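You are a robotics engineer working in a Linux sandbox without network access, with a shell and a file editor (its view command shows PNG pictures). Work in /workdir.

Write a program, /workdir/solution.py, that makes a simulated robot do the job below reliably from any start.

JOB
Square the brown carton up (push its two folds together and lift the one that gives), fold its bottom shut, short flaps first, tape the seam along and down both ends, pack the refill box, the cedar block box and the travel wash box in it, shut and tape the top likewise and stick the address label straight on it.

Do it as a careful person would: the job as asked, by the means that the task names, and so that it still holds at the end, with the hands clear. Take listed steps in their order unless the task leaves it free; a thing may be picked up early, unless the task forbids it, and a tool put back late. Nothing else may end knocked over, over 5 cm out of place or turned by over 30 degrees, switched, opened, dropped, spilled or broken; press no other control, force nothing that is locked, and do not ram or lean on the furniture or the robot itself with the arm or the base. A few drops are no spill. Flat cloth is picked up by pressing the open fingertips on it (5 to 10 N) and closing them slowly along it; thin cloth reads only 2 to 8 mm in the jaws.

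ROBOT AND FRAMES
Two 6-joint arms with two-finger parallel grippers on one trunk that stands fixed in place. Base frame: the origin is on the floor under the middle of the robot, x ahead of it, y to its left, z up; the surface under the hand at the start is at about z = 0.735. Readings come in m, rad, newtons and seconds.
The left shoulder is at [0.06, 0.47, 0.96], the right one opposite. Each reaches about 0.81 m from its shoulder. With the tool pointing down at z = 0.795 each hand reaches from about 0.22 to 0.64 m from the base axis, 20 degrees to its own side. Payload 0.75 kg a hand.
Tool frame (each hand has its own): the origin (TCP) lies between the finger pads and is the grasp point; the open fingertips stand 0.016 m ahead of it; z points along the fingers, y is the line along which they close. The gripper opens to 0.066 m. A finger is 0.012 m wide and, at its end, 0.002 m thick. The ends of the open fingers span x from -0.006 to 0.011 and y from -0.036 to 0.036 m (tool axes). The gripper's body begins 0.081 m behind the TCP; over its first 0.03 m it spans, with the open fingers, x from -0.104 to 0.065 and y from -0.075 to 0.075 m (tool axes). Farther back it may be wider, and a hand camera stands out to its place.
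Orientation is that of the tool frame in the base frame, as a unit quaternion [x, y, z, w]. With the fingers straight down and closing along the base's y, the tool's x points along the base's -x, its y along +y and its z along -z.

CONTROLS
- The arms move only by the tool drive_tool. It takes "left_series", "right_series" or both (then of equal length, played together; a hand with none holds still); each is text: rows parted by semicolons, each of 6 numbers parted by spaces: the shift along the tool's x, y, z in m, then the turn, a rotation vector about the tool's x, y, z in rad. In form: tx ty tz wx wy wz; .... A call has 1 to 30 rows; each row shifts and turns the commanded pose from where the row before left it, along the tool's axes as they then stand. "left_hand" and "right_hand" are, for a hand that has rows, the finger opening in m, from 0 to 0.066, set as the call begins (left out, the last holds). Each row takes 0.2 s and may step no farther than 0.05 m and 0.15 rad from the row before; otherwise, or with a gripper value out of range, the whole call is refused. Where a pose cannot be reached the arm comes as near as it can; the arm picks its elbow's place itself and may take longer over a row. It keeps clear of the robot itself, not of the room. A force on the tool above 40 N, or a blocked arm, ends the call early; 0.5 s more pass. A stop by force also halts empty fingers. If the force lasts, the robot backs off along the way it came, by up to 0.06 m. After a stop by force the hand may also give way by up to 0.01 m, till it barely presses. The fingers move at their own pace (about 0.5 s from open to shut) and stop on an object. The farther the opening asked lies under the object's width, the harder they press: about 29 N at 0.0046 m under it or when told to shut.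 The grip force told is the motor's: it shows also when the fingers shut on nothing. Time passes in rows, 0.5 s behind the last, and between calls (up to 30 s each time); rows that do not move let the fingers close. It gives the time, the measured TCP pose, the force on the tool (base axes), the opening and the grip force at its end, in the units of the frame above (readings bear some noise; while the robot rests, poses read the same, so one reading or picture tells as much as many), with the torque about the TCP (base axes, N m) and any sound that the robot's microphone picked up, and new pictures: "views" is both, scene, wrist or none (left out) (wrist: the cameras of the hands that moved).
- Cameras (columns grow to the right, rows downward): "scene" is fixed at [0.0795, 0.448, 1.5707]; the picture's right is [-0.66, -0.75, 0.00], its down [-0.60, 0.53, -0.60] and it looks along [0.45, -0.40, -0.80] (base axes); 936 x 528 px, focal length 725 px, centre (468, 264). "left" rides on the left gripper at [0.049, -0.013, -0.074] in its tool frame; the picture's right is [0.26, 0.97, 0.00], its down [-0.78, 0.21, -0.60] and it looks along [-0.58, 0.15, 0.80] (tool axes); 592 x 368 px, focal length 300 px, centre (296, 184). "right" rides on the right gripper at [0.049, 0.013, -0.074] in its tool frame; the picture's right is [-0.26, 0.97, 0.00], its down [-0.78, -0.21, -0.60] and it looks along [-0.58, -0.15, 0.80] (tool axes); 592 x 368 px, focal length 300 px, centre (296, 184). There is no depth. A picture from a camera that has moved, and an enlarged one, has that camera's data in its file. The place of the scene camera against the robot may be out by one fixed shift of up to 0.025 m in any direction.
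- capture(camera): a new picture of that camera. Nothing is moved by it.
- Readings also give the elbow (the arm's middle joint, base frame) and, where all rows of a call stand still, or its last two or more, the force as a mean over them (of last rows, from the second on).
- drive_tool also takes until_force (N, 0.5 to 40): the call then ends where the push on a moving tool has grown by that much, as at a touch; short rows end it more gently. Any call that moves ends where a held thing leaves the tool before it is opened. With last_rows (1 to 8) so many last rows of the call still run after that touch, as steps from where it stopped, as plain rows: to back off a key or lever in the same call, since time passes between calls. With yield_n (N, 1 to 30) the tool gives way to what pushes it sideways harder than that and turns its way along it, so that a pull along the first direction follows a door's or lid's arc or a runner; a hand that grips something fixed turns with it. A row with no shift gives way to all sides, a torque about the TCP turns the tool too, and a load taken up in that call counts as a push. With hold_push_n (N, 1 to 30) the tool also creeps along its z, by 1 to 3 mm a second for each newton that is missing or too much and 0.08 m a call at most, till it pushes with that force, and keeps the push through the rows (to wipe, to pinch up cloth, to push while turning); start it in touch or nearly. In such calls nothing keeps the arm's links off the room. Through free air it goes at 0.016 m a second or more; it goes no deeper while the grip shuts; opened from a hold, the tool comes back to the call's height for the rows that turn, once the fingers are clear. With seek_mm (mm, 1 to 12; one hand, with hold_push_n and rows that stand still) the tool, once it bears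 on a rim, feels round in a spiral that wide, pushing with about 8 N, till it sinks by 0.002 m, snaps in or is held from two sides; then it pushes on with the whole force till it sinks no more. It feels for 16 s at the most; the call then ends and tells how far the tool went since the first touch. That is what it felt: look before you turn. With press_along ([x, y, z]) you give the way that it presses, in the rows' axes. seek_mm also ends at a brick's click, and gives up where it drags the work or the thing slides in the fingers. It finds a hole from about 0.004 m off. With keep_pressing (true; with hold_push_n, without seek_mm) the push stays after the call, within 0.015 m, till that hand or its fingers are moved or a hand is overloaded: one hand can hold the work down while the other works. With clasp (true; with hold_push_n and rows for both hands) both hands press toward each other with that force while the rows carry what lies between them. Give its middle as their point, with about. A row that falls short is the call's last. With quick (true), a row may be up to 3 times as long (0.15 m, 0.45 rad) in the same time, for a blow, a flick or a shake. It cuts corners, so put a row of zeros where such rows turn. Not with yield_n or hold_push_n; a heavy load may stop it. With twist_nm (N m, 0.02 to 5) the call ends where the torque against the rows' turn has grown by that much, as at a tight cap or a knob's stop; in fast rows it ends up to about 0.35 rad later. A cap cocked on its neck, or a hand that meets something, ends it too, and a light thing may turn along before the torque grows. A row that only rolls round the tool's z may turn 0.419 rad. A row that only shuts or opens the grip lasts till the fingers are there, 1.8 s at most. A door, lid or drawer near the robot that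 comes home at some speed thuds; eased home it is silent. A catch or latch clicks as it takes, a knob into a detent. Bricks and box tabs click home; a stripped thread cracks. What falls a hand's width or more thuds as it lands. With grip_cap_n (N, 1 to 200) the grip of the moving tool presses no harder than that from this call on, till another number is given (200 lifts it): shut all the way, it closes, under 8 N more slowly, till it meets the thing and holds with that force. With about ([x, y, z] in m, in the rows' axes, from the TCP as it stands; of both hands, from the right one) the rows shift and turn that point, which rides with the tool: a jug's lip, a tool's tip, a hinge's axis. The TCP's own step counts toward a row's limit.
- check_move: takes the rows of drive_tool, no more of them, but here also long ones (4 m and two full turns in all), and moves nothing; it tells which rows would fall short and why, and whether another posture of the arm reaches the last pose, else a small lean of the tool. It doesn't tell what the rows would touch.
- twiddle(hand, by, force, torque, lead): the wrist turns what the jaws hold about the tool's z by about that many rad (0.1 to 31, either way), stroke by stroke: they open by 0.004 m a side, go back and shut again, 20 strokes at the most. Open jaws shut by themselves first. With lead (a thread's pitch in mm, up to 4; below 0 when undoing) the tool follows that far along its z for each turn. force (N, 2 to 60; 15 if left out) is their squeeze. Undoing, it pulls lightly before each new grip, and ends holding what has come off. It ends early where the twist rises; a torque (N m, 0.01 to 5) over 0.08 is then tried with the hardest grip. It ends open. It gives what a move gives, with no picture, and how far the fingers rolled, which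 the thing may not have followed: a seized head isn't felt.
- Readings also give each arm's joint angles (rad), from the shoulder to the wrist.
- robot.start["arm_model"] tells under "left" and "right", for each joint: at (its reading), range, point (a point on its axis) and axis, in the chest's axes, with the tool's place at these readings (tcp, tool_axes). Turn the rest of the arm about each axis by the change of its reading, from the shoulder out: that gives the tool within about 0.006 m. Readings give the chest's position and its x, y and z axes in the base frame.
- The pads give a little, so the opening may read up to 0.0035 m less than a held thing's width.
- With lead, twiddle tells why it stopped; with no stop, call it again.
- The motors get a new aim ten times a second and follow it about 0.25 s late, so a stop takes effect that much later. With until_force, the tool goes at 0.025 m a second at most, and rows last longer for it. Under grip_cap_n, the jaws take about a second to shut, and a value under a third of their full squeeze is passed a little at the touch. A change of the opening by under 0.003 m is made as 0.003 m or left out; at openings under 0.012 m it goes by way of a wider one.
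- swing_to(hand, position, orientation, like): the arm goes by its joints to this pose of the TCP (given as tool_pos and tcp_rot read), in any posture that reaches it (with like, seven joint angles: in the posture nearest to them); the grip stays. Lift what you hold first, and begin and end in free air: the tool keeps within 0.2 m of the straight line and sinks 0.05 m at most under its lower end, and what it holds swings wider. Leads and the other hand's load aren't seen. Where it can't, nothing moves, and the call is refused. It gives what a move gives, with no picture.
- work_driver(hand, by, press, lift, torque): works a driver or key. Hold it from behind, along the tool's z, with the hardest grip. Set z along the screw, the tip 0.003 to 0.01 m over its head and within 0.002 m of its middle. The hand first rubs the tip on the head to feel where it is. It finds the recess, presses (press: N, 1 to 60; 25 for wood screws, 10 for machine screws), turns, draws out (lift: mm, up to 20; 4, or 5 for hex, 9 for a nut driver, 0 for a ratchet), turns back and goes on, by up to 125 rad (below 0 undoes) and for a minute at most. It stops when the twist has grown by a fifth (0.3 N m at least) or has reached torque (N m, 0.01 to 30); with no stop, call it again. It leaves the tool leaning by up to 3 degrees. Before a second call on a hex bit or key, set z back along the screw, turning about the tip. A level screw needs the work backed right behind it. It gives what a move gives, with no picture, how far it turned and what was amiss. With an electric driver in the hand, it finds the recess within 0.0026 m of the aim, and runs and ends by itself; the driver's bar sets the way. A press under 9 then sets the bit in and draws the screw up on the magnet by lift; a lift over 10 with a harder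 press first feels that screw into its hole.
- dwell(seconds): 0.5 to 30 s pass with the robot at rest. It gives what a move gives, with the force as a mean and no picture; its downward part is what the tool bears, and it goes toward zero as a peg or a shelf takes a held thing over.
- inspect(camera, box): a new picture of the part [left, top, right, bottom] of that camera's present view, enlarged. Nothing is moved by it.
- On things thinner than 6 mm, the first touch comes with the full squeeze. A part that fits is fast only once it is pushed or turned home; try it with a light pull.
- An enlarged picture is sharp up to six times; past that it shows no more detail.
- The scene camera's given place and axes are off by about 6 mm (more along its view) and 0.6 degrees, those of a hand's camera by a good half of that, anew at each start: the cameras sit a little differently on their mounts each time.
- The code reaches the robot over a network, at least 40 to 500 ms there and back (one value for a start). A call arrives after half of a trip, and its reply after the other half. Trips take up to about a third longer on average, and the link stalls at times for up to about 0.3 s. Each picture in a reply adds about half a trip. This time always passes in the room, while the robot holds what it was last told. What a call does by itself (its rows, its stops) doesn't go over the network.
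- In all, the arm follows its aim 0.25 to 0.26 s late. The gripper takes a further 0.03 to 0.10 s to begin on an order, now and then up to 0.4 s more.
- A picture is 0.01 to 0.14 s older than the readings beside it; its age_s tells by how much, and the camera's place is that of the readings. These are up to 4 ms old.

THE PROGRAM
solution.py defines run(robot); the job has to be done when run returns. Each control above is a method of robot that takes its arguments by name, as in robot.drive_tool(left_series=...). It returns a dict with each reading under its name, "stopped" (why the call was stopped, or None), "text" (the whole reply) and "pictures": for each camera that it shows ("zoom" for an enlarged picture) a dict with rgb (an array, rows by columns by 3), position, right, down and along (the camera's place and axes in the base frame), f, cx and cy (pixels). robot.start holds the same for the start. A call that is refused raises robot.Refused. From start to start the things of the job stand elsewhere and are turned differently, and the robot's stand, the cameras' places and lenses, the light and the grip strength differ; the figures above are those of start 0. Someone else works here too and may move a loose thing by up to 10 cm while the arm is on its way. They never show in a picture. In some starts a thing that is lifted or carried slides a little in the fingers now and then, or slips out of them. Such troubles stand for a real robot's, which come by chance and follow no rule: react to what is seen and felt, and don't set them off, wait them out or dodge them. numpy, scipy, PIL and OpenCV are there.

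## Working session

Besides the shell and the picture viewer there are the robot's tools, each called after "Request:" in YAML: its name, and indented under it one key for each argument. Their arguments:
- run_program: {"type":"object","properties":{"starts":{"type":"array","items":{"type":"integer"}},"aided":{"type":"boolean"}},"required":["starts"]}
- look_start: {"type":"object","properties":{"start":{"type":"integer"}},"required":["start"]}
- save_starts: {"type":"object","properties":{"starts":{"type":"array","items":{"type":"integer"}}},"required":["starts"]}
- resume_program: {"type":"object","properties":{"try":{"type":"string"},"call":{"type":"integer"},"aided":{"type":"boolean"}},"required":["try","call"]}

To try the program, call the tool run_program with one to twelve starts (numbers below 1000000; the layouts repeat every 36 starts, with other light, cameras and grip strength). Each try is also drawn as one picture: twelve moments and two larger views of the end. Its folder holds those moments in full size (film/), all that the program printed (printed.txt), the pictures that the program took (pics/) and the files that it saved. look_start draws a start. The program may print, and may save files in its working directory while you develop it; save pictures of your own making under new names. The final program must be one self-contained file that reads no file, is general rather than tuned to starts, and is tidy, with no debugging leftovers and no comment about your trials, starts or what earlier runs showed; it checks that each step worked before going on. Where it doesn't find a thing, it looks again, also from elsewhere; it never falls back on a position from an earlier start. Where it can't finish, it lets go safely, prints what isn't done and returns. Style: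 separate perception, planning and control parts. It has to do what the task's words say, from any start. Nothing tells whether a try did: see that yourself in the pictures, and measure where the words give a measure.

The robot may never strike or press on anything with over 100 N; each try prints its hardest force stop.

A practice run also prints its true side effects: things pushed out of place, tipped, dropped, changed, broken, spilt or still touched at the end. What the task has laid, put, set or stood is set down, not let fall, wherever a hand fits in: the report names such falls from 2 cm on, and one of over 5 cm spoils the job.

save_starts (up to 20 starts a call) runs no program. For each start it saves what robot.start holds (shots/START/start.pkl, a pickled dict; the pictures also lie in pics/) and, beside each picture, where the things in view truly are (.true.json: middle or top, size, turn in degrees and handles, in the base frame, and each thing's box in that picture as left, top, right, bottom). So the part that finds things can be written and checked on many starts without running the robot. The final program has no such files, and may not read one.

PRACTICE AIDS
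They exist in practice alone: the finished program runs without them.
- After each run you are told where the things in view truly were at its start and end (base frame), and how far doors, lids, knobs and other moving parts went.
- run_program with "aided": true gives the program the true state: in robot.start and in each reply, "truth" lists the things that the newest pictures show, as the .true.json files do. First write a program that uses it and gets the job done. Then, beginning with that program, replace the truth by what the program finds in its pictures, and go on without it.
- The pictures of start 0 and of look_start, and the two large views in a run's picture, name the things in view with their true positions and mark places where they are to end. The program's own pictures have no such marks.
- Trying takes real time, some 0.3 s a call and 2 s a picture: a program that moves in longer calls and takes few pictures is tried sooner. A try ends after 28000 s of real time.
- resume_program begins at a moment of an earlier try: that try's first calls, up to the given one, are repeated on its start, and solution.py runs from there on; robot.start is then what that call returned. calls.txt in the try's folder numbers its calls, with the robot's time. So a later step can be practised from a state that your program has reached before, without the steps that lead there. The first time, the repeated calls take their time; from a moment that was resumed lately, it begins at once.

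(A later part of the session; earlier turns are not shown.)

```bash
cd /workdir && wc -l src/*.py dev/*.py
```

```text
   167 src/a_base.py
   164 src/b_shapes.py
   426 src/c_vision.py
   135 src/d_plan.py
   293 src/e_poses.py
   306 src/f_control.py
   723 src/g_steps.py
    28 src/z_job.py
  2200 dev/core.py
    44 dev/dry.py
    72 dev/fake.py
   264 dev/lib.py
   106 dev/shim.py
   256 dev/steps.py
    18 dev/vis.py
  5202 total
```

```bash
cd /workdir && cat src/a_base.py src/b_shapes.py
```

```text
"""Erects, tapes, packs, shuts and labels a carton with a two-armed robot.

Parts: geometry and kinematics, perception, planning, control, and the job's steps.
Lengths are in m and forces in N. Angles are in rad in the kinematics and the
estimator, and in degrees where a hand pose is described.
"""
import copy
import itertools
import re
from collections import namedtuple

import cv2
import numpy as np
from scipy.spatial.transform import Rotation

# ----------------------------------------------------------------------------
# Geometry and kinematics
# ----------------------------------------------------------------------------
X, Y, Z = np.eye(3)
NO_FORCE = np.zeros(3)
TABLE = 0.735
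HANDS = ("left", "right")
OTHER = {"left": "right", "right": "left"}
MIRROR = {"left": -1, "right": 1}
SHOULDER = {"left": np.array([0.06, 0.47, 0.96]), "right": np.array([0.06, -0.47, 0.96])}
UPPER_ARM, UPPER_ARM_BEND, FOREARM, HAND_LENGTH = 0.3059, 0.1958, 0.3, 0.1997
JOINT_LOW = np.array([-3.054, -1.815, 0.035, -3.054, -1.8326, -3.054])
JOINT_HIGH = np.array([3.054, 1.2217, 3.1067, 3.054, 2.199, 3.054])
FINGERTIP = 0.016
WIDE_OPEN = 0.066
COMPASS = np.array([[np.cos(a), np.sin(a), 0] for a in np.radians(np.arange(0, 360, 2))]).T

Pose = namedtuple("Pose", "p R")


class Failed(Exception):
    """A step did not work."""


def vec(*values):
    return np.array(values, float)


def unit(v):
    return v / np.linalg.norm(v)


def flat(v):
    return v * vec(1, 1, 0)


def heading(yaw):
    return vec(np.cos(yaw), np.sin(yaw), 0)


def bearing(v):
    return np.arctan2(v[1], v[0])


def wrap(angle, period=2 * np.pi):
    return (angle + period / 2) % period - period / 2


def swing(start, toward, degrees):
    """The unit vector `start`, turned toward the perpendicular one."""
    return start * np.cos(np.radians(degrees)) + toward * np.sin(np.radians(degrees))


def spin(axis, angle):
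    """Rotation about the axis 0, 1 or 2, for one angle or an array of them."""
    i, j = (axis + 1) % 3, (axis + 2) % 3
    out = np.zeros(np.shape(angle) + (3, 3))
    out[..., axis, axis] = 1
    out[..., i, i] = out[..., j, j] = np.cos(angle)
    out[..., j, i] = np.sin(angle)
    out[..., i, j] = -out[..., j, i]
    return out


def turn(rotation_vector):
    return cv2.Rodrigues(np.asarray(rotation_vector, float))[0]


def turn_between(first, second):
    """Rotation vector from one orientation to another, in the first one's axes."""
    return Rotation.from_matrix(first.T @ second).as_rotvec()


def frame(z, x):
    """Orientation with the given z axis and its x axis nearest to the given one."""
    z = unit(z)
    x = unit(x - z * (x @ z))
    return np.column_stack([x, np.cross(z, x), z])


def tips_at(point, orientation):
    """Tool pose that has the middle between the fingertips at the point."""
    return Pose(point - FINGERTIP * orientation[:, 2], orientation)


def shifted(pose, shift):
    return Pose(pose.p + shift, pose.R)


def footprint_gap(first, second):
    """Distance between two convex sets of points as seen from above; below zero if they overlap."""
    return ((second @ COMPASS).min(0) - (first @ COMPASS).max(0)).max()


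def chain(hand, q):
    """Elbow, wrist and tool pose for one set of joint angles or an array of them."""
    q = np.moveaxis(q, -1, 0)
    side = MIRROR[hand]
    waist = spin(2, side * q[0])
    elbow = SHOULDER[hand] + UPPER_ARM * (waist @ spin(1, q[1] + UPPER_ARM_BEND))[..., 2]
    forearm = waist @ spin(1, q[1] + q[2])
    wrist = elbow + FOREARM * forearm[..., 2]
    tool = forearm @ spin(2, side * q[3]) @ spin(1, q[4]) @ spin(2, side * q[5])
    return elbow, wrist, Pose(wrist + HAND_LENGTH * tool[..., 2], tool)


def tool_pose(hand, q):
    return chain(hand, q)[2]


def reach(hand, pose):
    """Distance from the shoulder to the wrist at this tool pose."""
    return np.linalg.norm(pose.p - HAND_LENGTH * pose.R[:, 2] - SHOULDER[hand])


def postures(hand, pose):
    """Joint angles for a pose with the wrist bent either way, stretched out if it is too far."""
    side = MIRROR[hand]
    to_wrist = pose.p - HAND_LENGTH * pose.R[:, 2] - SHOULDER[hand]
    cosine = (to_wrist @ to_wrist - UPPER_ARM ** 2 - FOREARM ** 2) / (2 * UPPER_ARM * FOREARM)
    bend = np.arccos(np.clip(cosine, -1, 0.9995))
    lean = (np.arctan2(np.hypot(*to_wrist[:2]), to_wrist[2])
            - np.arctan2(FOREARM * np.sin(bend), UPPER_ARM + FOREARM * np.cos(bend)))
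    waist = bearing(to_wrist)
    m = (spin(2, waist) @ spin(1, lean + bend)).T @ pose.R
    pitch = np.arccos(np.clip(m[2, 2], -1, 1))
    first, last = np.arctan2(m[1, 2], m[0, 2]), np.arctan2(m[2, 1], -m[2, 0])
    arm = [side * waist, lean - UPPER_ARM_BEND, bend + UPPER_ARM_BEND]
    return [vec(*arm, side * first, pitch, side * last),
            vec(*arm, side * wrap(first + np.pi), -pitch, side * wrap(last + np.pi))]


def nearest_posture(hand, pose, near):
    return min(postures(hand, pose), key=lambda q: np.abs(q - near).sum())


def joint_margin(q):
    return min((q - JOINT_LOW).min(), (JOINT_HIGH - q).min())


def jacobian(hand, q):
    """Shift of the TCP (upper rows) and turn of the tool (lower rows) for each joint."""
    side = MIRROR[hand]
    elbow, wrist, tool = chain(hand, q)
    forearm = spin(2, side * q[0]) @ spin(1, q[1] + q[2])
    across = forearm[:, 1]
    axes = np.array([side * Z, across, across, side * forearm[:, 2],
                     (forearm @ spin(2, side * q[3]))[:, 1], side * tool.R[:, 2]])
    points = np.array([SHOULDER[hand], SHOULDER[hand], elbow, wrist, wrist, wrist])
    return np.vstack([np.cross(axes, tool.p - points).T, axes.T])


# ----------------------------------------------------------------------------
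# Perception: the shapes of the robot and of the things
# ----------------------------------------------------------------------------
CUBE = np.array([[i, j, k] for i in (0, 1) for j in (0, 1) for k in (0, 1)], float)
HALF_LENGTH, HALF_WIDTH, FLAP, CARD, SLOT = 0.11, 0.075, 0.075, 0.003, 0.003
LONG_HINGE, SHORT_HINGE = 0.0655, 0.0615
BOX_SIZES = {"refill box": vec(0.105, 0.046, 0.040),
             "travel wash box": vec(0.090, 0.044, 0.035),
             "cedar block box": vec(0.080, 0.050, 0.030)}
BOX_COLOURS = {"refill box": "green", "travel wash box": "blue", "cedar block box": "red"}
GUN_HEIGHT, LABEL_HEIGHT = 0.029, 0.075
LABEL_SIZE = vec(0.1146, 0.0772, 0)
GUN_ROLLER = vec(0.1415, -0.051, 0)

# Balls (x, y, z, radius) in the tool frame that cover the gripper's body and its cameras.
HAND_BALLS = np.array([[0, 0, -0.19, 0.045], [0, 0, -0.14, 0.045], [0, 0, -0.1, 0.03],
                       [0, 0.036, -0.098, 0.024], [0, -0.036, -0.098, 0.024],
                       [0, 0.062, -0.098, 0.022], [0, -0.062, -0.098, 0.022],
                       [-0.05, 0, -0.13, 0.028], [-0.085, 0, -0.122, 0.032],
                       [0.049, 0, -0.088, 0.028]])
FINGER_BALLS = np.array([[0.002, 0.002, 0.008, 0.009], [0.002, 0.005, -0.012, 0.014],
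                         [0, 0.011, -0.038, 0.02], [0, 0.018, -0.068, 0.024]])


def arm_balls(hand, q, opening, load=()):
    """Centres and radii of balls that cover an arm, for one posture or an array of them."""
    elbow, wrist, tool = chain(hand, q)
    finger = FINGER_BALLS + vec(0, opening / 2, 0, 0)
    local = np.vstack([HAND_BALLS, finger, finger * vec(1, -1, 1, 1), np.reshape(load, (-1, 4))])
    links = [SHOULDER[hand] + (elbow - SHOULDER[hand]) * t for t in (0, 0.25, 0.5, 0.75, 1)]
    links += [elbow + (wrist - elbow) * t for t in (0.17, 0.33, 0.5, 0.67, 0.83)]
    on_hand = tool.p[..., None, :] + local[:, :3] @ np.swapaxes(tool.R, -1, -2)
    radii = np.r_[0.08, 0.06, 0.06, 0.06, 0.065, 0.055, 0.05, 0.04, 0.04, 0.04, local[:, 3]]
    return np.concatenate([np.stack(links, -2), on_hand], -2), radii


def finger_wedges(opening, margin=0.0):
    """Corners of the two fingers in the tool frame."""
    wedge = np.array([[-0.0013, -0.0005, 0.0154], [0.0084, -0.0005, 0.0154], [0.0084, 0.0015, 0.0154],
                      [-0.023, 0.0051, -0.0485], [0.0219, 0.0271, -0.0485]]) + opening / 2 * Y
    if margin:
        wedge = np.vstack([wedge, [0.035, 0.04 + opening / 2, -0.05], [0.03, opening / 2, -0.05]])
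        wedge = (wedge[:, None] + block(np.full(3, 2 * margin))).reshape(-1, 3)
    return [wedge, wedge * vec(1, -1, 1)]


def block(size, centre=NO_FORCE):
    return (CUBE - 0.5) * size + centre


def drum(centre, radius, height, sides=28):
    rim = [radius * heading(a) for a in np.linspace(0, 2 * np.pi, sides, endpoint=False)]
    return centre + np.vstack([rim - height / 2 * Z, rim + height / 2 * Z])


def tube(shear, upper, lower):
    """The carton's walls and flaps about its middle; the flaps go front, far end, back, near end."""
    across = HALF_WIDTH * heading(shear)
    start = np.array([-HALF_LENGTH * X - across, HALF_LENGTH * X - across,
                      HALF_LENGTH * X + across, -HALF_LENGTH * X + across])
    side = np.roll(start, -1, 0) - start
    along = side / np.linalg.norm(side, axis=1, keepdims=True)
    out = np.column_stack([along[:, 1], -along[:, 0], np.zeros(4)])
    hinge = np.outer([LONG_HINGE, SHORT_HINGE] * 2, Z)
    plates = [(start - hinge, side, 2 * hinge, CARD * out)]
    for way, angles in ((1, upper), (-1, lower)):
        cos, sin = np.cos(angles)[:, None], np.sin(angles)[:, None]
        plates.append((start + way * hinge + SLOT * along, side - 2 * SLOT * along,
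                       FLAP * (way * cos * Z - sin * out), CARD * (cos * out + way * sin * Z)))
    plates = np.concatenate(plates, 1)
    return plates[0][:, None] + CUBE @ plates[1:].transpose(1, 0, 2)


def carton_middle(stance):
    """Height of the middle of the standing carton."""
    return LONG_HINGE + (FLAP if stance == "bottom up" else CARD)


class Thing:
    """Something that lies on the table at (x, y, yaw): convex parts of its colour, and other bulk."""

    def __init__(self, name, colour, parts, bulk=()):
        self.name, self.colour, self.local, self.bulk = name, colour, parts, bulk
        self.pieces = [*parts, *bulk]

    def pose(self, state):
        return Pose(vec(state[0], state[1], TABLE), spin(2, state[2]))

    def shape(self, state):
        return self.local

    def parts(self, state):
        p, rotation = self.pose(state)
        return [p + part @ rotation.T for part in self.shape(state)]

    def corners(self, state):
        p, rotation = self.pose(state)
        return p + np.vstack([*self.shape(state), *self.bulk]) @ rotation.T


class Carton(Thing):
    """State: x, y, yaw, shear, and how far the four upper flaps are folded in."""

    def __init__(self):
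        super().__init__("carton", "card", ())
        self.stance = "lying"

    def shape(self, state):
        shear = state[3]
        parts = tube(shear, state[4:], np.full(4, np.pi / 2 if self.stance == "upright" else 0))
        if self.stance == "lying":
            return (parts + HALF_WIDTH * heading(shear) + CARD * Y) @ np.array([X, Z, -Y])
        return parts + carton_middle(self.stance) * Z


class Fingers(Thing):
    """The open fingers in the tool frame. State: the opening."""

    def __init__(self):
        super().__init__("fingers", "dark", ())

    def parts(self, state):
        return finger_wedges(state[0])


def flat_carton():
    """The faces that show from above, with x toward the right fold, about the lower long wall."""
    faces = ((0.0625, (-0.1107, 0.005), (0.04, 0.011)), (0.138, (-0.107, 0.005), (0.04, 0.011)),
             (0.0655, (0.04, 0.011), (0.261, 0.011)), (0.1413, (0.04, 0.011), (0.258, 0.011)),
             (0.1406, (-0.107, 0.003), (0.04, 0.003)))
    return Thing("flat carton", "card", [np.array([[x, y, z] for x, z in ends for y in (-half, half)])
                                         for half, *ends in faces])


def tape_gun():
    """Roll, handle and the strip of tape, with x toward the roller."""
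    size, centre = vec(0.13, 0.021, 0.0327), vec(-0.0875, -0.0166, 0)
    handle = [block(size - 0.007 * (1 - axis), centre) for axis in (X, Y, Z)]
    strip = [[x, y, z] for x, y in ((0.085, 0.031), (0.128, -0.055)) for z in (-0.024, 0.024)]
    parts = [drum(vec(0.0368, 0.0099, 0), 0.0532, 0.049), np.vstack(handle), np.array(strip)]
    bulk = [block(vec(0.024, 0.024, 0.058), GUN_ROLLER), block(vec(0.13, 0.05, 0.058), vec(0.06, -0.02, 0))]
    return Thing("gun", "gun", *([part + GUN_HEIGHT * Z for part in group] for group in (parts, bulk)))


def leaflet():
    face = [[x, y, z] for x in (-0.211, 0.211) for y, z in ((-0.095, 0.001), (0.056, 0.262))]
    return Thing("leaflet", "white", [np.array(face)])


def label_on_feeder():
    """With x away from the label's free edge."""
    feeder = block(vec(0.125, 0.12, LABEL_HEIGHT), vec(0.026, 0, LABEL_HEIGHT / 2))
    return Thing("label", "white", [block(LABEL_SIZE, LABEL_HEIGHT * Z)], [feeder])


def label_on_carton():
    return Thing("stuck label", "white", [block(LABEL_SIZE, (2 * carton_middle("upright") + 0.001) * Z)])


def small_box(name):
    size = BOX_SIZES[name] - vec(0, 0.001, 0.002)
    return Thing(name, BOX_COLOURS[name], [block(size, size[2] / 2 * Z)])
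```

```bash
cd /workdir && cat src/c_vision.py
```

```text
# ----------------------------------------------------------------------------
# Perception: pictures, and one estimate of the things and of the robot's own errors
# ----------------------------------------------------------------------------
def ramp(value, low, high):
    return np.clip((value - low) / (high - low), 0, 1)


def log_colours(rgb):
    """Warmth (red over blue), greenness and brightness of each pixel."""
    red, green, blue = np.log(cv2.split(rgb + 4))
    return np.dstack([red - blue, green - (red + blue) / 2, (red + green + blue) / 3])


def colour_map(colours, name):
    """How much each pixel looks like the named colour, given its colours against the table's."""
    warm, green, bright = cv2.split(colours)
    if name == "white":
        return ramp(bright, 0.15, 0.3) * ramp(-np.abs(warm), -0.48, -0.38)
    if name == "dark":
        return ramp(-bright, 0.45, 0.75)
    if name == "card":
        return ramp(warm, 0.28, 0.42) * ramp(green, -0.18, -0.1) * ramp(-green, -0.35, -0.28)
    if name == "green":
        return ramp(green, 0.1, 0.18) * ramp(2 * green - warm, 0.05, 0.2) * ramp(bright, -1.6, -1.3)
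    if name == "blue":
        return ramp(-warm, 0.2, 0.35) * np.maximum(ramp(bright, -0.8, -0.5), ramp(-warm, 0.55, 0.7))
    red = ramp(-green, 0.1, 0.2) * ramp(warm, 0.25, 0.45) * ramp(bright, -1.9, -1.6)
    return red if name == "red" else np.maximum(red, ramp(warm, 0.85, 1.05))


def sample(image, points):
    return cv2.remap(image, points.astype(np.float32), None, cv2.INTER_LINEAR,
                     borderMode=cv2.BORDER_REPLICATE)


def paint(canvas, outlines):
    for corners in outlines:
        hull = cv2.convexHull(np.clip(corners * 8, -2e5, 2e5).astype(np.int32))
        cv2.fillConvexPoly(canvas, hull, 1, shift=3)
    return canvas


class View:
    """One picture: its camera, its colours, and what the robot hides in it."""

    NEAR = 0.02

    def __init__(self, picture, camera, joints):
        self.camera = camera
        self.rgb = cv2.GaussianBlur(picture["rgb"].astype(np.float32), (0, 0), 0.7)
        self.size = self.rgb.shape[:2]
        self.focal, self.centre = picture["f"], vec(picture["cx"], picture["cy"]) - 0.5
        self.given = Pose(vec(*picture["position"]), frame(vec(*picture["along"]), vec(*picture["right"])))
        self.joints = joints.get(camera)
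        if self.joints is not None:
            tool = tool_pose(camera, self.joints)
            self.mount = Pose(tool.R.T @ (self.given.p - tool.p), tool.R.T @ self.given.R)
        self.colours = log_colours(self.rgb)
        self.robot = np.zeros(self.size, np.uint8)

    def pose(self, errors):
        """The camera's true pose for the given errors of its mount and of its arm."""
        if self.joints is None:
            return Pose(self.given.p + errors[:3], turn(errors[3:6]) @ self.given.R)
        tool = tool_pose(self.camera, self.joints + errors[6:12] + errors[12:])
        return Pose(tool.p + tool.R @ (self.mount.p + errors[:3]),
                    tool.R @ turn(errors[3:6]) @ self.mount.R)

    def project(self, pose, points):
        """Pixels and depths of points."""
        local = (points - pose.p) @ pose.R
        depth = np.maximum(local[..., 2:], self.NEAR)
        return self.centre + self.focal * local[..., :2] / depth, depth[..., 0]

    def table_colour(self, pose):
        """Median colour of the bare table top, or None if too little of it shows."""
        grid = np.mgrid[0.26:0.7:0.008, -0.5:0.6:0.008].reshape(2, -1).T
        pixels, depth = self.project(pose, np.c_[grid, np.full(len(grid), TABLE)])
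        shown = (pixels > 0).all(1) & (pixels < self.size[::-1]).all(1) & (depth > self.NEAR)
        if shown.sum() < 100:
            return None
        colours = sample(self.colours, pixels[None, shown])[0]
        grey = (np.abs(colours[:, 0] - 0.06) < 0.25) & (np.abs(colours[:, 1] - 0.02) < 0.12)
        colours = colours[grey & (colours[:, 2] > np.log(70))]
        return np.median(colours, 0) if len(colours) > 100 else None

    def cover_balls(self, pose, centres, radii):
        pixels, depth = self.project(pose, centres)
        for pixel, distance, radius in zip(pixels, depth, radii):
            if distance > radius + self.NEAR:
                size = self.focal * (radius + 0.012) / distance
                cv2.circle(self.robot, tuple(int(v) for v in pixel), int(size), 1, -1)

    def cover_solid(self, pose, corners):
        """Marks what a convex solid hides; the part of it behind the camera is cut off."""
        depth = (corners - pose.p) @ pose.R[:, 2] - self.NEAR
        cuts = [a + (b - a) * da / (da - db) for a, da in zip(corners, depth) if da > 0
                for b, db in zip(corners, depth) if db <= 0]
        if depth.max() > 0:
            paint(self.robot, [self.project(pose, np.vstack([corners[depth > 0], *cuts]))[0]])


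class Fit:
    """Fits a thing's outline to a picture. The unknowns are in standard deviations of the estimate."""

    def __init__(self, view, thing, mean, root, camera_size, in_front):
        self.view, self.thing, self.mean, self.root, self.split = view, thing, mean, root, camera_size
        self.cuts = np.cumsum([len(part) for part in thing.parts(mean[camera_size:])])[:-1]
        self.millimetre = view.focal * 0.001 / np.median(self.corners(np.zeros(len(mean)))[1])
        self.like = colour_map(view.colours, thing.colour)
        if thing.name in BOX_SIZES:
            size = 2 * int(12 * self.millimetre) + 3
            beside = cv2.dilate(cv2.blur(self.like, (3, 3)), np.ones((size, size), np.uint8))
            self.like = np.maximum(self.like, beside * colour_map(view.colours, "white"))
        dark = (view.colours[..., 2] < -1.0) & (thing.colour not in ("white", "dark"))
        self.hidden = (((view.robot > 0) | dark) & (self.like < 0.5) | in_front).astype(np.float32)

    def corners(self, unknowns):
        state = self.mean + self.root @ unknowns
        points = np.vstack(self.thing.parts(state[self.split:]))
        return self.view.project(self.view.pose(state[:self.split]), points)

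    def slopes(self, unknowns):
        """How the corners' pixels move with each unknown."""
        here = self.corners(unknowns)[0]
        return np.stack([self.corners(unknowns + 1e-3 * step)[0] - here
                         for step in np.eye(len(unknowns))], -1) / 1e-3

    def search(self, random):
        """Rough fit: the pose whose silhouette best covers the thing's colour and nothing else."""
        unknowns = np.zeros(len(self.mean))
        slopes = self.slopes(unknowns)
        _, spread, modes = np.linalg.svd(slopes.reshape(-1, len(unknowns)), full_matrices=False)
        spread = spread / np.sqrt(len(slopes))
        modes, spread = modes[spread > 0.7], spread[spread > 0.7]
        if not len(spread):
            return unknowns
        extent = np.ptp(self.corners(unknowns)[0], axis=0).max()
        scale = min(1, max(70 / extent, 0.12))
        like, hidden = (cv2.resize(image, None, fx=scale, fy=scale, interpolation=cv2.INTER_AREA)
                        for image in (self.like, self.hidden))
        inside, around = (2 * like - 1) * (1 - hidden), ramp(like, 0.3, 1) * (1 - hidden)

        def cover(weights):
            pixels = (self.corners(weights @ modes)[0] + 0.5) * scale - 0.5
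            return paint(np.zeros(like.shape, np.uint8), np.split(pixels, self.cuts))

        area = max(cover(0 * spread).sum(), 0.1 * (extent * scale) ** 2)

        def score(weights):
            mask = cover(weights)
            ring = cv2.dilate(mask, np.ones((9, 9), np.uint8)) - mask
            fit = np.vdot(inside, mask) - np.vdot(around, ring)
            return 60 * fit / area - 0.5 * weights @ weights

        count = int(np.clip(np.prod(np.maximum(8 * spread[:3] / extent, 1)) * 60, 80, 1500))
        tried = [0 * spread] + list(random.standard_normal((count, len(spread))))
        ranked = [(score(weights), weights) for weights in tried]
        for step in np.geomspace(min(spread[0], extent / 3), 0.7 / scale, 12):
            ranked = sorted(ranked, key=lambda entry: -entry[0])[:12]
            for index in random.integers(12, size=60) * random.integers(1, 3, size=60) // 2:
                weights = ranked[index][1] + random.standard_normal(len(spread)) * np.minimum(
                    0.6, step / spread) * (random.random(len(spread)) < 0.6)
                ranked.append((score(weights), weights))
        return max(ranked, key=lambda entry: entry[0])[1] @ modes

    def outline(self, pixels, depth):
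        """Points on the silhouette: the two corners each lies between, its place and its normal."""
        parts = np.split(np.arange(len(pixels)), self.cuts)
        filled = paint(np.zeros(self.view.size, np.uint8), [pixels[part] for part in parts])
        found = []
        for part in parts:
            hull = part[cv2.convexHull(pixels[part].astype(np.float32), returnPoints=False)[:, 0]]
            for first, second in zip(hull, np.roll(hull, -1)):
                edge = pixels[second] - pixels[first]
                length = np.hypot(*edge)
                if length > 1 and min(depth[first], depth[second]) > View.NEAR:
                    count = int(min(length / 4, 400)) + 1
                    found += [(first, second, (i + 0.5) / count, edge[1] / length, -edge[0] / length,
                               length / count) for i in range(count)]
        found = np.reshape(found, (-1, 6))
        first, second = found[:, :2].T.astype(int)
        share, normal, length = found[:, 2:3], found[:, 3:5], found[:, 5]
        points = pixels[first] * (1 - share) + pixels[second] * share
        keep = (points > 5).all(1) & (points < np.array(self.view.size[::-1]) - 6).all(1)
        if keep.any():
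            keep &= sample(filled.astype(np.float32), (points + 1.8 * normal)[None])[0] < 0.3
        return first[keep], second[keep], share[keep], points[keep], normal[keep], length[keep]

    def edges(self, points, normals, span):
        """Distance along each normal to the thing's edge, whether one is there, and whether it would show."""
        steps = np.arange(-span - 4, span + 5)
        line = points[:, None] + steps[:, None] * normals[:, None]
        rgb, like, hidden = (sample(image, line) for image in (self.view.rgb, self.like, self.hidden))

        def at(values, shift):
            return values[:, 4 + shift:len(steps) - 4 + shift]

        slope = np.linalg.norm(at(rgb, 1) - at(rgb, -1), axis=-1)
        contrast = (at(like, -2) + at(like, -3) - at(like, 2) - at(like, 3)) / 2
        covered = np.maximum(at(hidden, 3), at(hidden, 4))
        merit = np.sqrt(slope) * ramp(contrast, 0.15, 0.5) * (1 - covered)
        best = np.argmax((merit * np.exp(-(steps[4:-4] / span) ** 2))[:, 1:-1], 1) + 1
        rows = np.arange(len(points))
        before, peak, after = (slope[rows, best + shift] for shift in (-1, 0, 1))
        fine = np.clip((after - before) / 2 / np.maximum(2 * peak - before - after, 1e-3), -1, 1)
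        return best - span + fine, merit[rows, best] > 1.5, covered[:, span] < 0.5

    def refine(self, unknowns):
        """Fine fit to the edges. Gives the unknowns, their precision, and the share of the outline found."""
        noise = np.hypot(0.4, 0.7 * self.millimetre)
        precision = np.eye(len(unknowns))
        for span in np.geomspace(4 + 10 * self.millimetre, 3 + 2 * self.millimetre, 6).astype(int):
            first, second, share, points, normal, length = self.outline(*self.corners(unknowns))
            if len(points) < 10:
                return unknowns, precision, 0
            offset, found, shown = self.edges(points, normal, span)
            slopes = self.slopes(unknowns)
            rows = np.einsum("nc,ncu->nu", normal, slopes[first] * (1 - share[..., None])
                             + slopes[second] * share[..., None])
            step = np.zeros(len(unknowns))
            for tolerance in np.geomspace(span / 2, 1.5 * noise, 5):
                trust = found / (1 + ((offset - rows @ step) / tolerance) ** 2) ** 2
                weight = trust * length / (10 + 25 * self.millimetre) / noise ** 2
                precision = np.eye(len(unknowns)) + rows.T @ (rows * weight[:, None])
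                step = np.linalg.solve(precision, rows.T @ (weight * offset) - unknowns)
            unknowns = unknowns + step
        matched = length @ (found & (np.abs(offset - rows @ step) < 2.5 * noise))
        return unknowns, precision, matched / max(length @ (shown | found), 80 * self.millimetre, 30)


class Estimate:
    """One Gaussian belief over named groups of unknowns."""

    def __init__(self):
        self.mean, self.cov, self.index = np.zeros(0), np.zeros((0, 0)), {}

    def __getitem__(self, name):
        return self.mean[self.index[name]]

    def spread(self, name):
        return np.sqrt(self.cov.diagonal()[self.index[name]])

    def set(self, name, mean, spread):
        """Replaces what is known of a group."""
        if name not in self.index:
            self.index[name] = len(self.mean) + np.arange(len(spread))
            self.mean, self.cov = np.pad(self.mean, (0, len(spread))), np.pad(self.cov, (0, len(spread)))
        ids = self.index[name]
        self.mean[ids] = mean
        self.cov[ids, :] = self.cov[:, ids] = 0
        self.loosen(name, spread)

    def loosen(self, name, spread):
        ids = self.index[name]
        self.cov[ids, ids] += np.square(spread)

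    def part(self, names):
        """Indices, mean and a square root of the covariance of some groups."""
        ids = np.concatenate([self.index[name] for name in names])
        return ids, self.mean[ids], np.linalg.cholesky(self.cov[np.ix_(ids, ids)] + 1e-12 * np.eye(len(ids)))

    def learn(self, ids, root, unknowns, precision):
        gain = np.linalg.solve(root, self.cov[ids]).T
        self.mean = self.mean + gain @ unknowns
        self.cov = self.cov - gain @ (np.eye(len(ids)) - np.linalg.inv(precision)) @ gain.T


# Where each thing is looked for: ranges of x and y, and the yaw with its spread.
REGIONS = {"flat carton": ((0.1, 0.7), (-0.4, 0.35), -np.pi / 2, 0.4),
           "leaflet": ((0.6, 0.95), (-0.3, 0.3), -np.pi / 2, 0.15),
           "gun": ((0.2, 0.7), (-0.7, -0.15), -1.2, 0.4),
           "label": ((0.35, 0.8), (-0.6, -0.12), 0, 0.45),
           **{name: ((0.2, 0.8), (-0.2, 0.6), 0, 1.0) for name in BOX_SIZES}}
# How far a joint may stand from its reading: all the time, and besides that from posture to posture.
JOINT_OFFSET = vec(0.02, 0.012, 0.014, 0.05, 0.03, 0.04)
PLAY = vec(0.0015, 0.0015, 0.002, 0.004, 0.004, 0.004)


class World:
    """Where the things are, and how the cameras and the arms differ from what the robot tells."""

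    def __init__(self):
        self.random = np.random.default_rng(1)
        self.estimate = Estimate()
        self.table = {}
        self.estimate.set("scene", 0, np.r_[[0.014] * 3, [0.01] * 3])
        for hand in HANDS:
            self.estimate.set(hand, 0, np.r_[[0.0035] * 3, [0.005] * 3, JOINT_OFFSET])
            self.estimate.set(hand + " play", 0, PLAY)
        self.carton = Carton()
        things = [flat_carton(), leaflet(), tape_gun(), label_on_feeder(), *map(small_box, BOX_SIZES)]
        self.things = {thing.name: thing for thing in things + [self.carton, label_on_carton(), Fingers()]}
        self.known, self.sought = set(), set(REGIONS)
        for thing in things:
            self.estimate.set(thing.name, 0, np.ones(3))

    def camera_groups(self, camera):
        return [camera] if camera == "scene" else [camera, camera + " play"]

    def camera_pose(self, view):
        return view.pose(self.estimate.part(self.camera_groups(view.camera))[1])

    def true_joints(self, hand, motors):
        return motors + self.estimate[hand][6:]

    def place(self, name):
        return self.things[name].pose(self.estimate[name])

    def parts(self, name):
        return self.things[name].parts(self.estimate[name])

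    def corners(self, name):
        return self.things[name].corners(self.estimate[name])

    def view(self, picture, camera, joints, openings):
        """Prepares a picture that was taken with the arms at the given readings."""
        view = View(picture, camera, joints)
        if camera in HANDS:
            self.estimate.set(camera + " play", 0, PLAY)
            for wedge in finger_wedges(openings[camera], 0.0015):
                view.cover_solid(Pose(view.mount.p + self.estimate[camera][:3], view.mount.R), wedge)
        pose = self.camera_pose(view)
        for hand in HANDS:
            if hand != camera:
                view.cover_balls(pose, *arm_balls(hand, joints[hand], openings[hand]))
        view.cover_solid(pose, block(vec(0.5, 1.4, 0.05), vec(-0.08, 0, 0.795)))
        table = view.table_colour(pose)
        if table is not None:
            self.table[camera] = table
        view.colours = view.colours - self.table.get(camera, vec(0.06, 0.02, np.log(130))).astype(np.float32)
        return view

    def in_front(self, view, name):
        """Pixels where another thing stands before this one."""
        pose = self.camera_pose(view)
        mask = np.zeros(view.size, np.uint8)
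        if name in REGIONS and "carton" in self.known and self.carton.stance != "lying":
            paint(mask, [view.project(pose, part)[0] for part in self.parts("carton")])
        return mask > 0

    def find_fingers(self, view, opening):
        """Learns from the open fingers in a hand's picture how the camera sits on the hand."""
        view = copy.copy(view)
        view.given, view.joints, view.robot = view.mount, None, np.zeros_like(view.robot)
        self.estimate.set("fingers", opening, [0.0002])
        found = self.find(view, "fingers")
        self.known.discard("fingers")
        return found

    def seen_inside(self, view, name):
        """How large a patch of a box's colour shows in the open carton, as a share of the box's top."""
        pose = self.camera_pose(view)
        pixels, depth = view.project(pose, np.vstack(self.parts("carton")[4:8]))
        patch = paint(np.zeros(view.size, np.uint8), [pixels]) & (colour_map(view.colours, BOX_COLOURS[name]) > 0.5)
        return patch.sum() * ((depth.max() + 0.1) / view.focal) ** 2 / BOX_SIZES[name][:2].prod()

    def shown(self, view, name):
        """The share of a thing that should show; one that fills half of the picture counts as whole."""
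        pose = self.camera_pose(view)
        outlines = [pixels for pixels, depth in (view.project(pose, part) for part in self.parts(name))
                    if depth.max() > View.NEAR]
        if not outlines:
            return 0
        areas = [cv2.contourArea(cv2.convexHull(pixels.astype(np.float32))) for pixels in [np.vstack(outlines)] + outlines]
        free = paint(np.zeros(view.size, np.uint8), outlines) & (view.robot == 0) & ~self.in_front(view, name)
        return free.sum() / max(min(areas[0], sum(areas[1:]), 0.5 * free.size), 1)

    def see(self, view, name):
        """Finds a thing where it is expected, or else anywhere in the picture."""
        if name in self.known:
            shown = self.shown(view, name)
            if shown > 0.25 and self.find(view, name):
                return True
            if shown < 0.5:
                return False
        return self.discover(view, name)

    def discover(self, view, name):
        """Looks for a thing wherever it may lie, starting from the patches of its colour."""
        thing, pose, state = self.things[name], self.camera_pose(view), self.estimate[name].copy()
        x_range, y_range, yaw, yaw_spread = REGIONS.get(name) or (
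            state[0] + vec(-0.25, 0.25), state[1] + vec(-0.25, 0.25), state[2], 0.3)
        taken = np.zeros(view.size, np.uint8)
        for other in self.known - {name}:
            paint(taken, [view.project(pose, part)[0] for part in self.parts(other)])
        mask = (colour_map(view.colours, thing.colour) > 0.5) & (cv2.dilate(taken, np.ones((7, 7))) == 0)
        rows, columns = np.nonzero(cv2.morphologyEx(mask.astype(np.uint8), cv2.MORPH_OPEN, np.ones((2, 2))))
        rays = np.c_[(np.c_[columns, rows] - view.centre) / view.focal, np.ones(len(rows))] @ pose.R.T
        rays = rays[rays[:, 2] < -0.1]
        corners = np.vstack(thing.shape(state))
        middle, size = corners.mean(0), np.ptp(corners, axis=0).max()
        points = pose.p + rays * ((TABLE + middle[2] - pose.p[2]) / rays[:, 2:])
        points = points[(points[:, 0] > x_range[0]) & (points[:, 0] < x_range[1])
                        & (points[:, 1] > y_range[0]) & (points[:, 1] < y_range[1])]
        saved = self.estimate.mean.copy(), self.estimate.cov.copy(), set(self.known), set(self.sought)
        for _ in range(3):
            if len(points) < 30:
                break
            some = points[::len(points) // 400 + 1]
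            seed = some[np.argmax((np.linalg.norm(some - some[:, None], axis=-1) < 0.45 * size).sum(1))]
            near = np.linalg.norm(points - seed, axis=1) < 0.6 * size
            state[:3] = np.r_[(points[near].mean(0) - spin(2, yaw) @ middle)[:2], yaw]
            self.estimate.set(name, state, np.r_[[0.01 + 0.15 * size] * 2, yaw_spread, self.estimate.spread(name)[3:]])
            if self.find(view, name) and self.shown(view, name) > 0.5:
                return True
            self.estimate.mean, self.estimate.cov, self.known, self.sought = copy.deepcopy(saved)
            points = points[~near]
        return False

    def find(self, view, name):
        """Fits a thing to a picture and learns from it; tells whether it was found."""
        groups = self.camera_groups(view.camera)
        ids, mean, root = self.estimate.part(groups + [name])
        fit = Fit(view, self.things[name], mean, root, len(ids) - len(self.estimate[name]),
                  self.in_front(view, name))
        unknowns, precision, share = fit.refine(fit.search(self.random))
        dev_fit(self, name, fit, unknowns, share)
        if share < 0.55 or unknowns @ unknowns > 30:
            return False
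        self.estimate.learn(ids, root, unknowns, precision)
        self.known.add(name)
        self.sought.discard(name)
        return True
```

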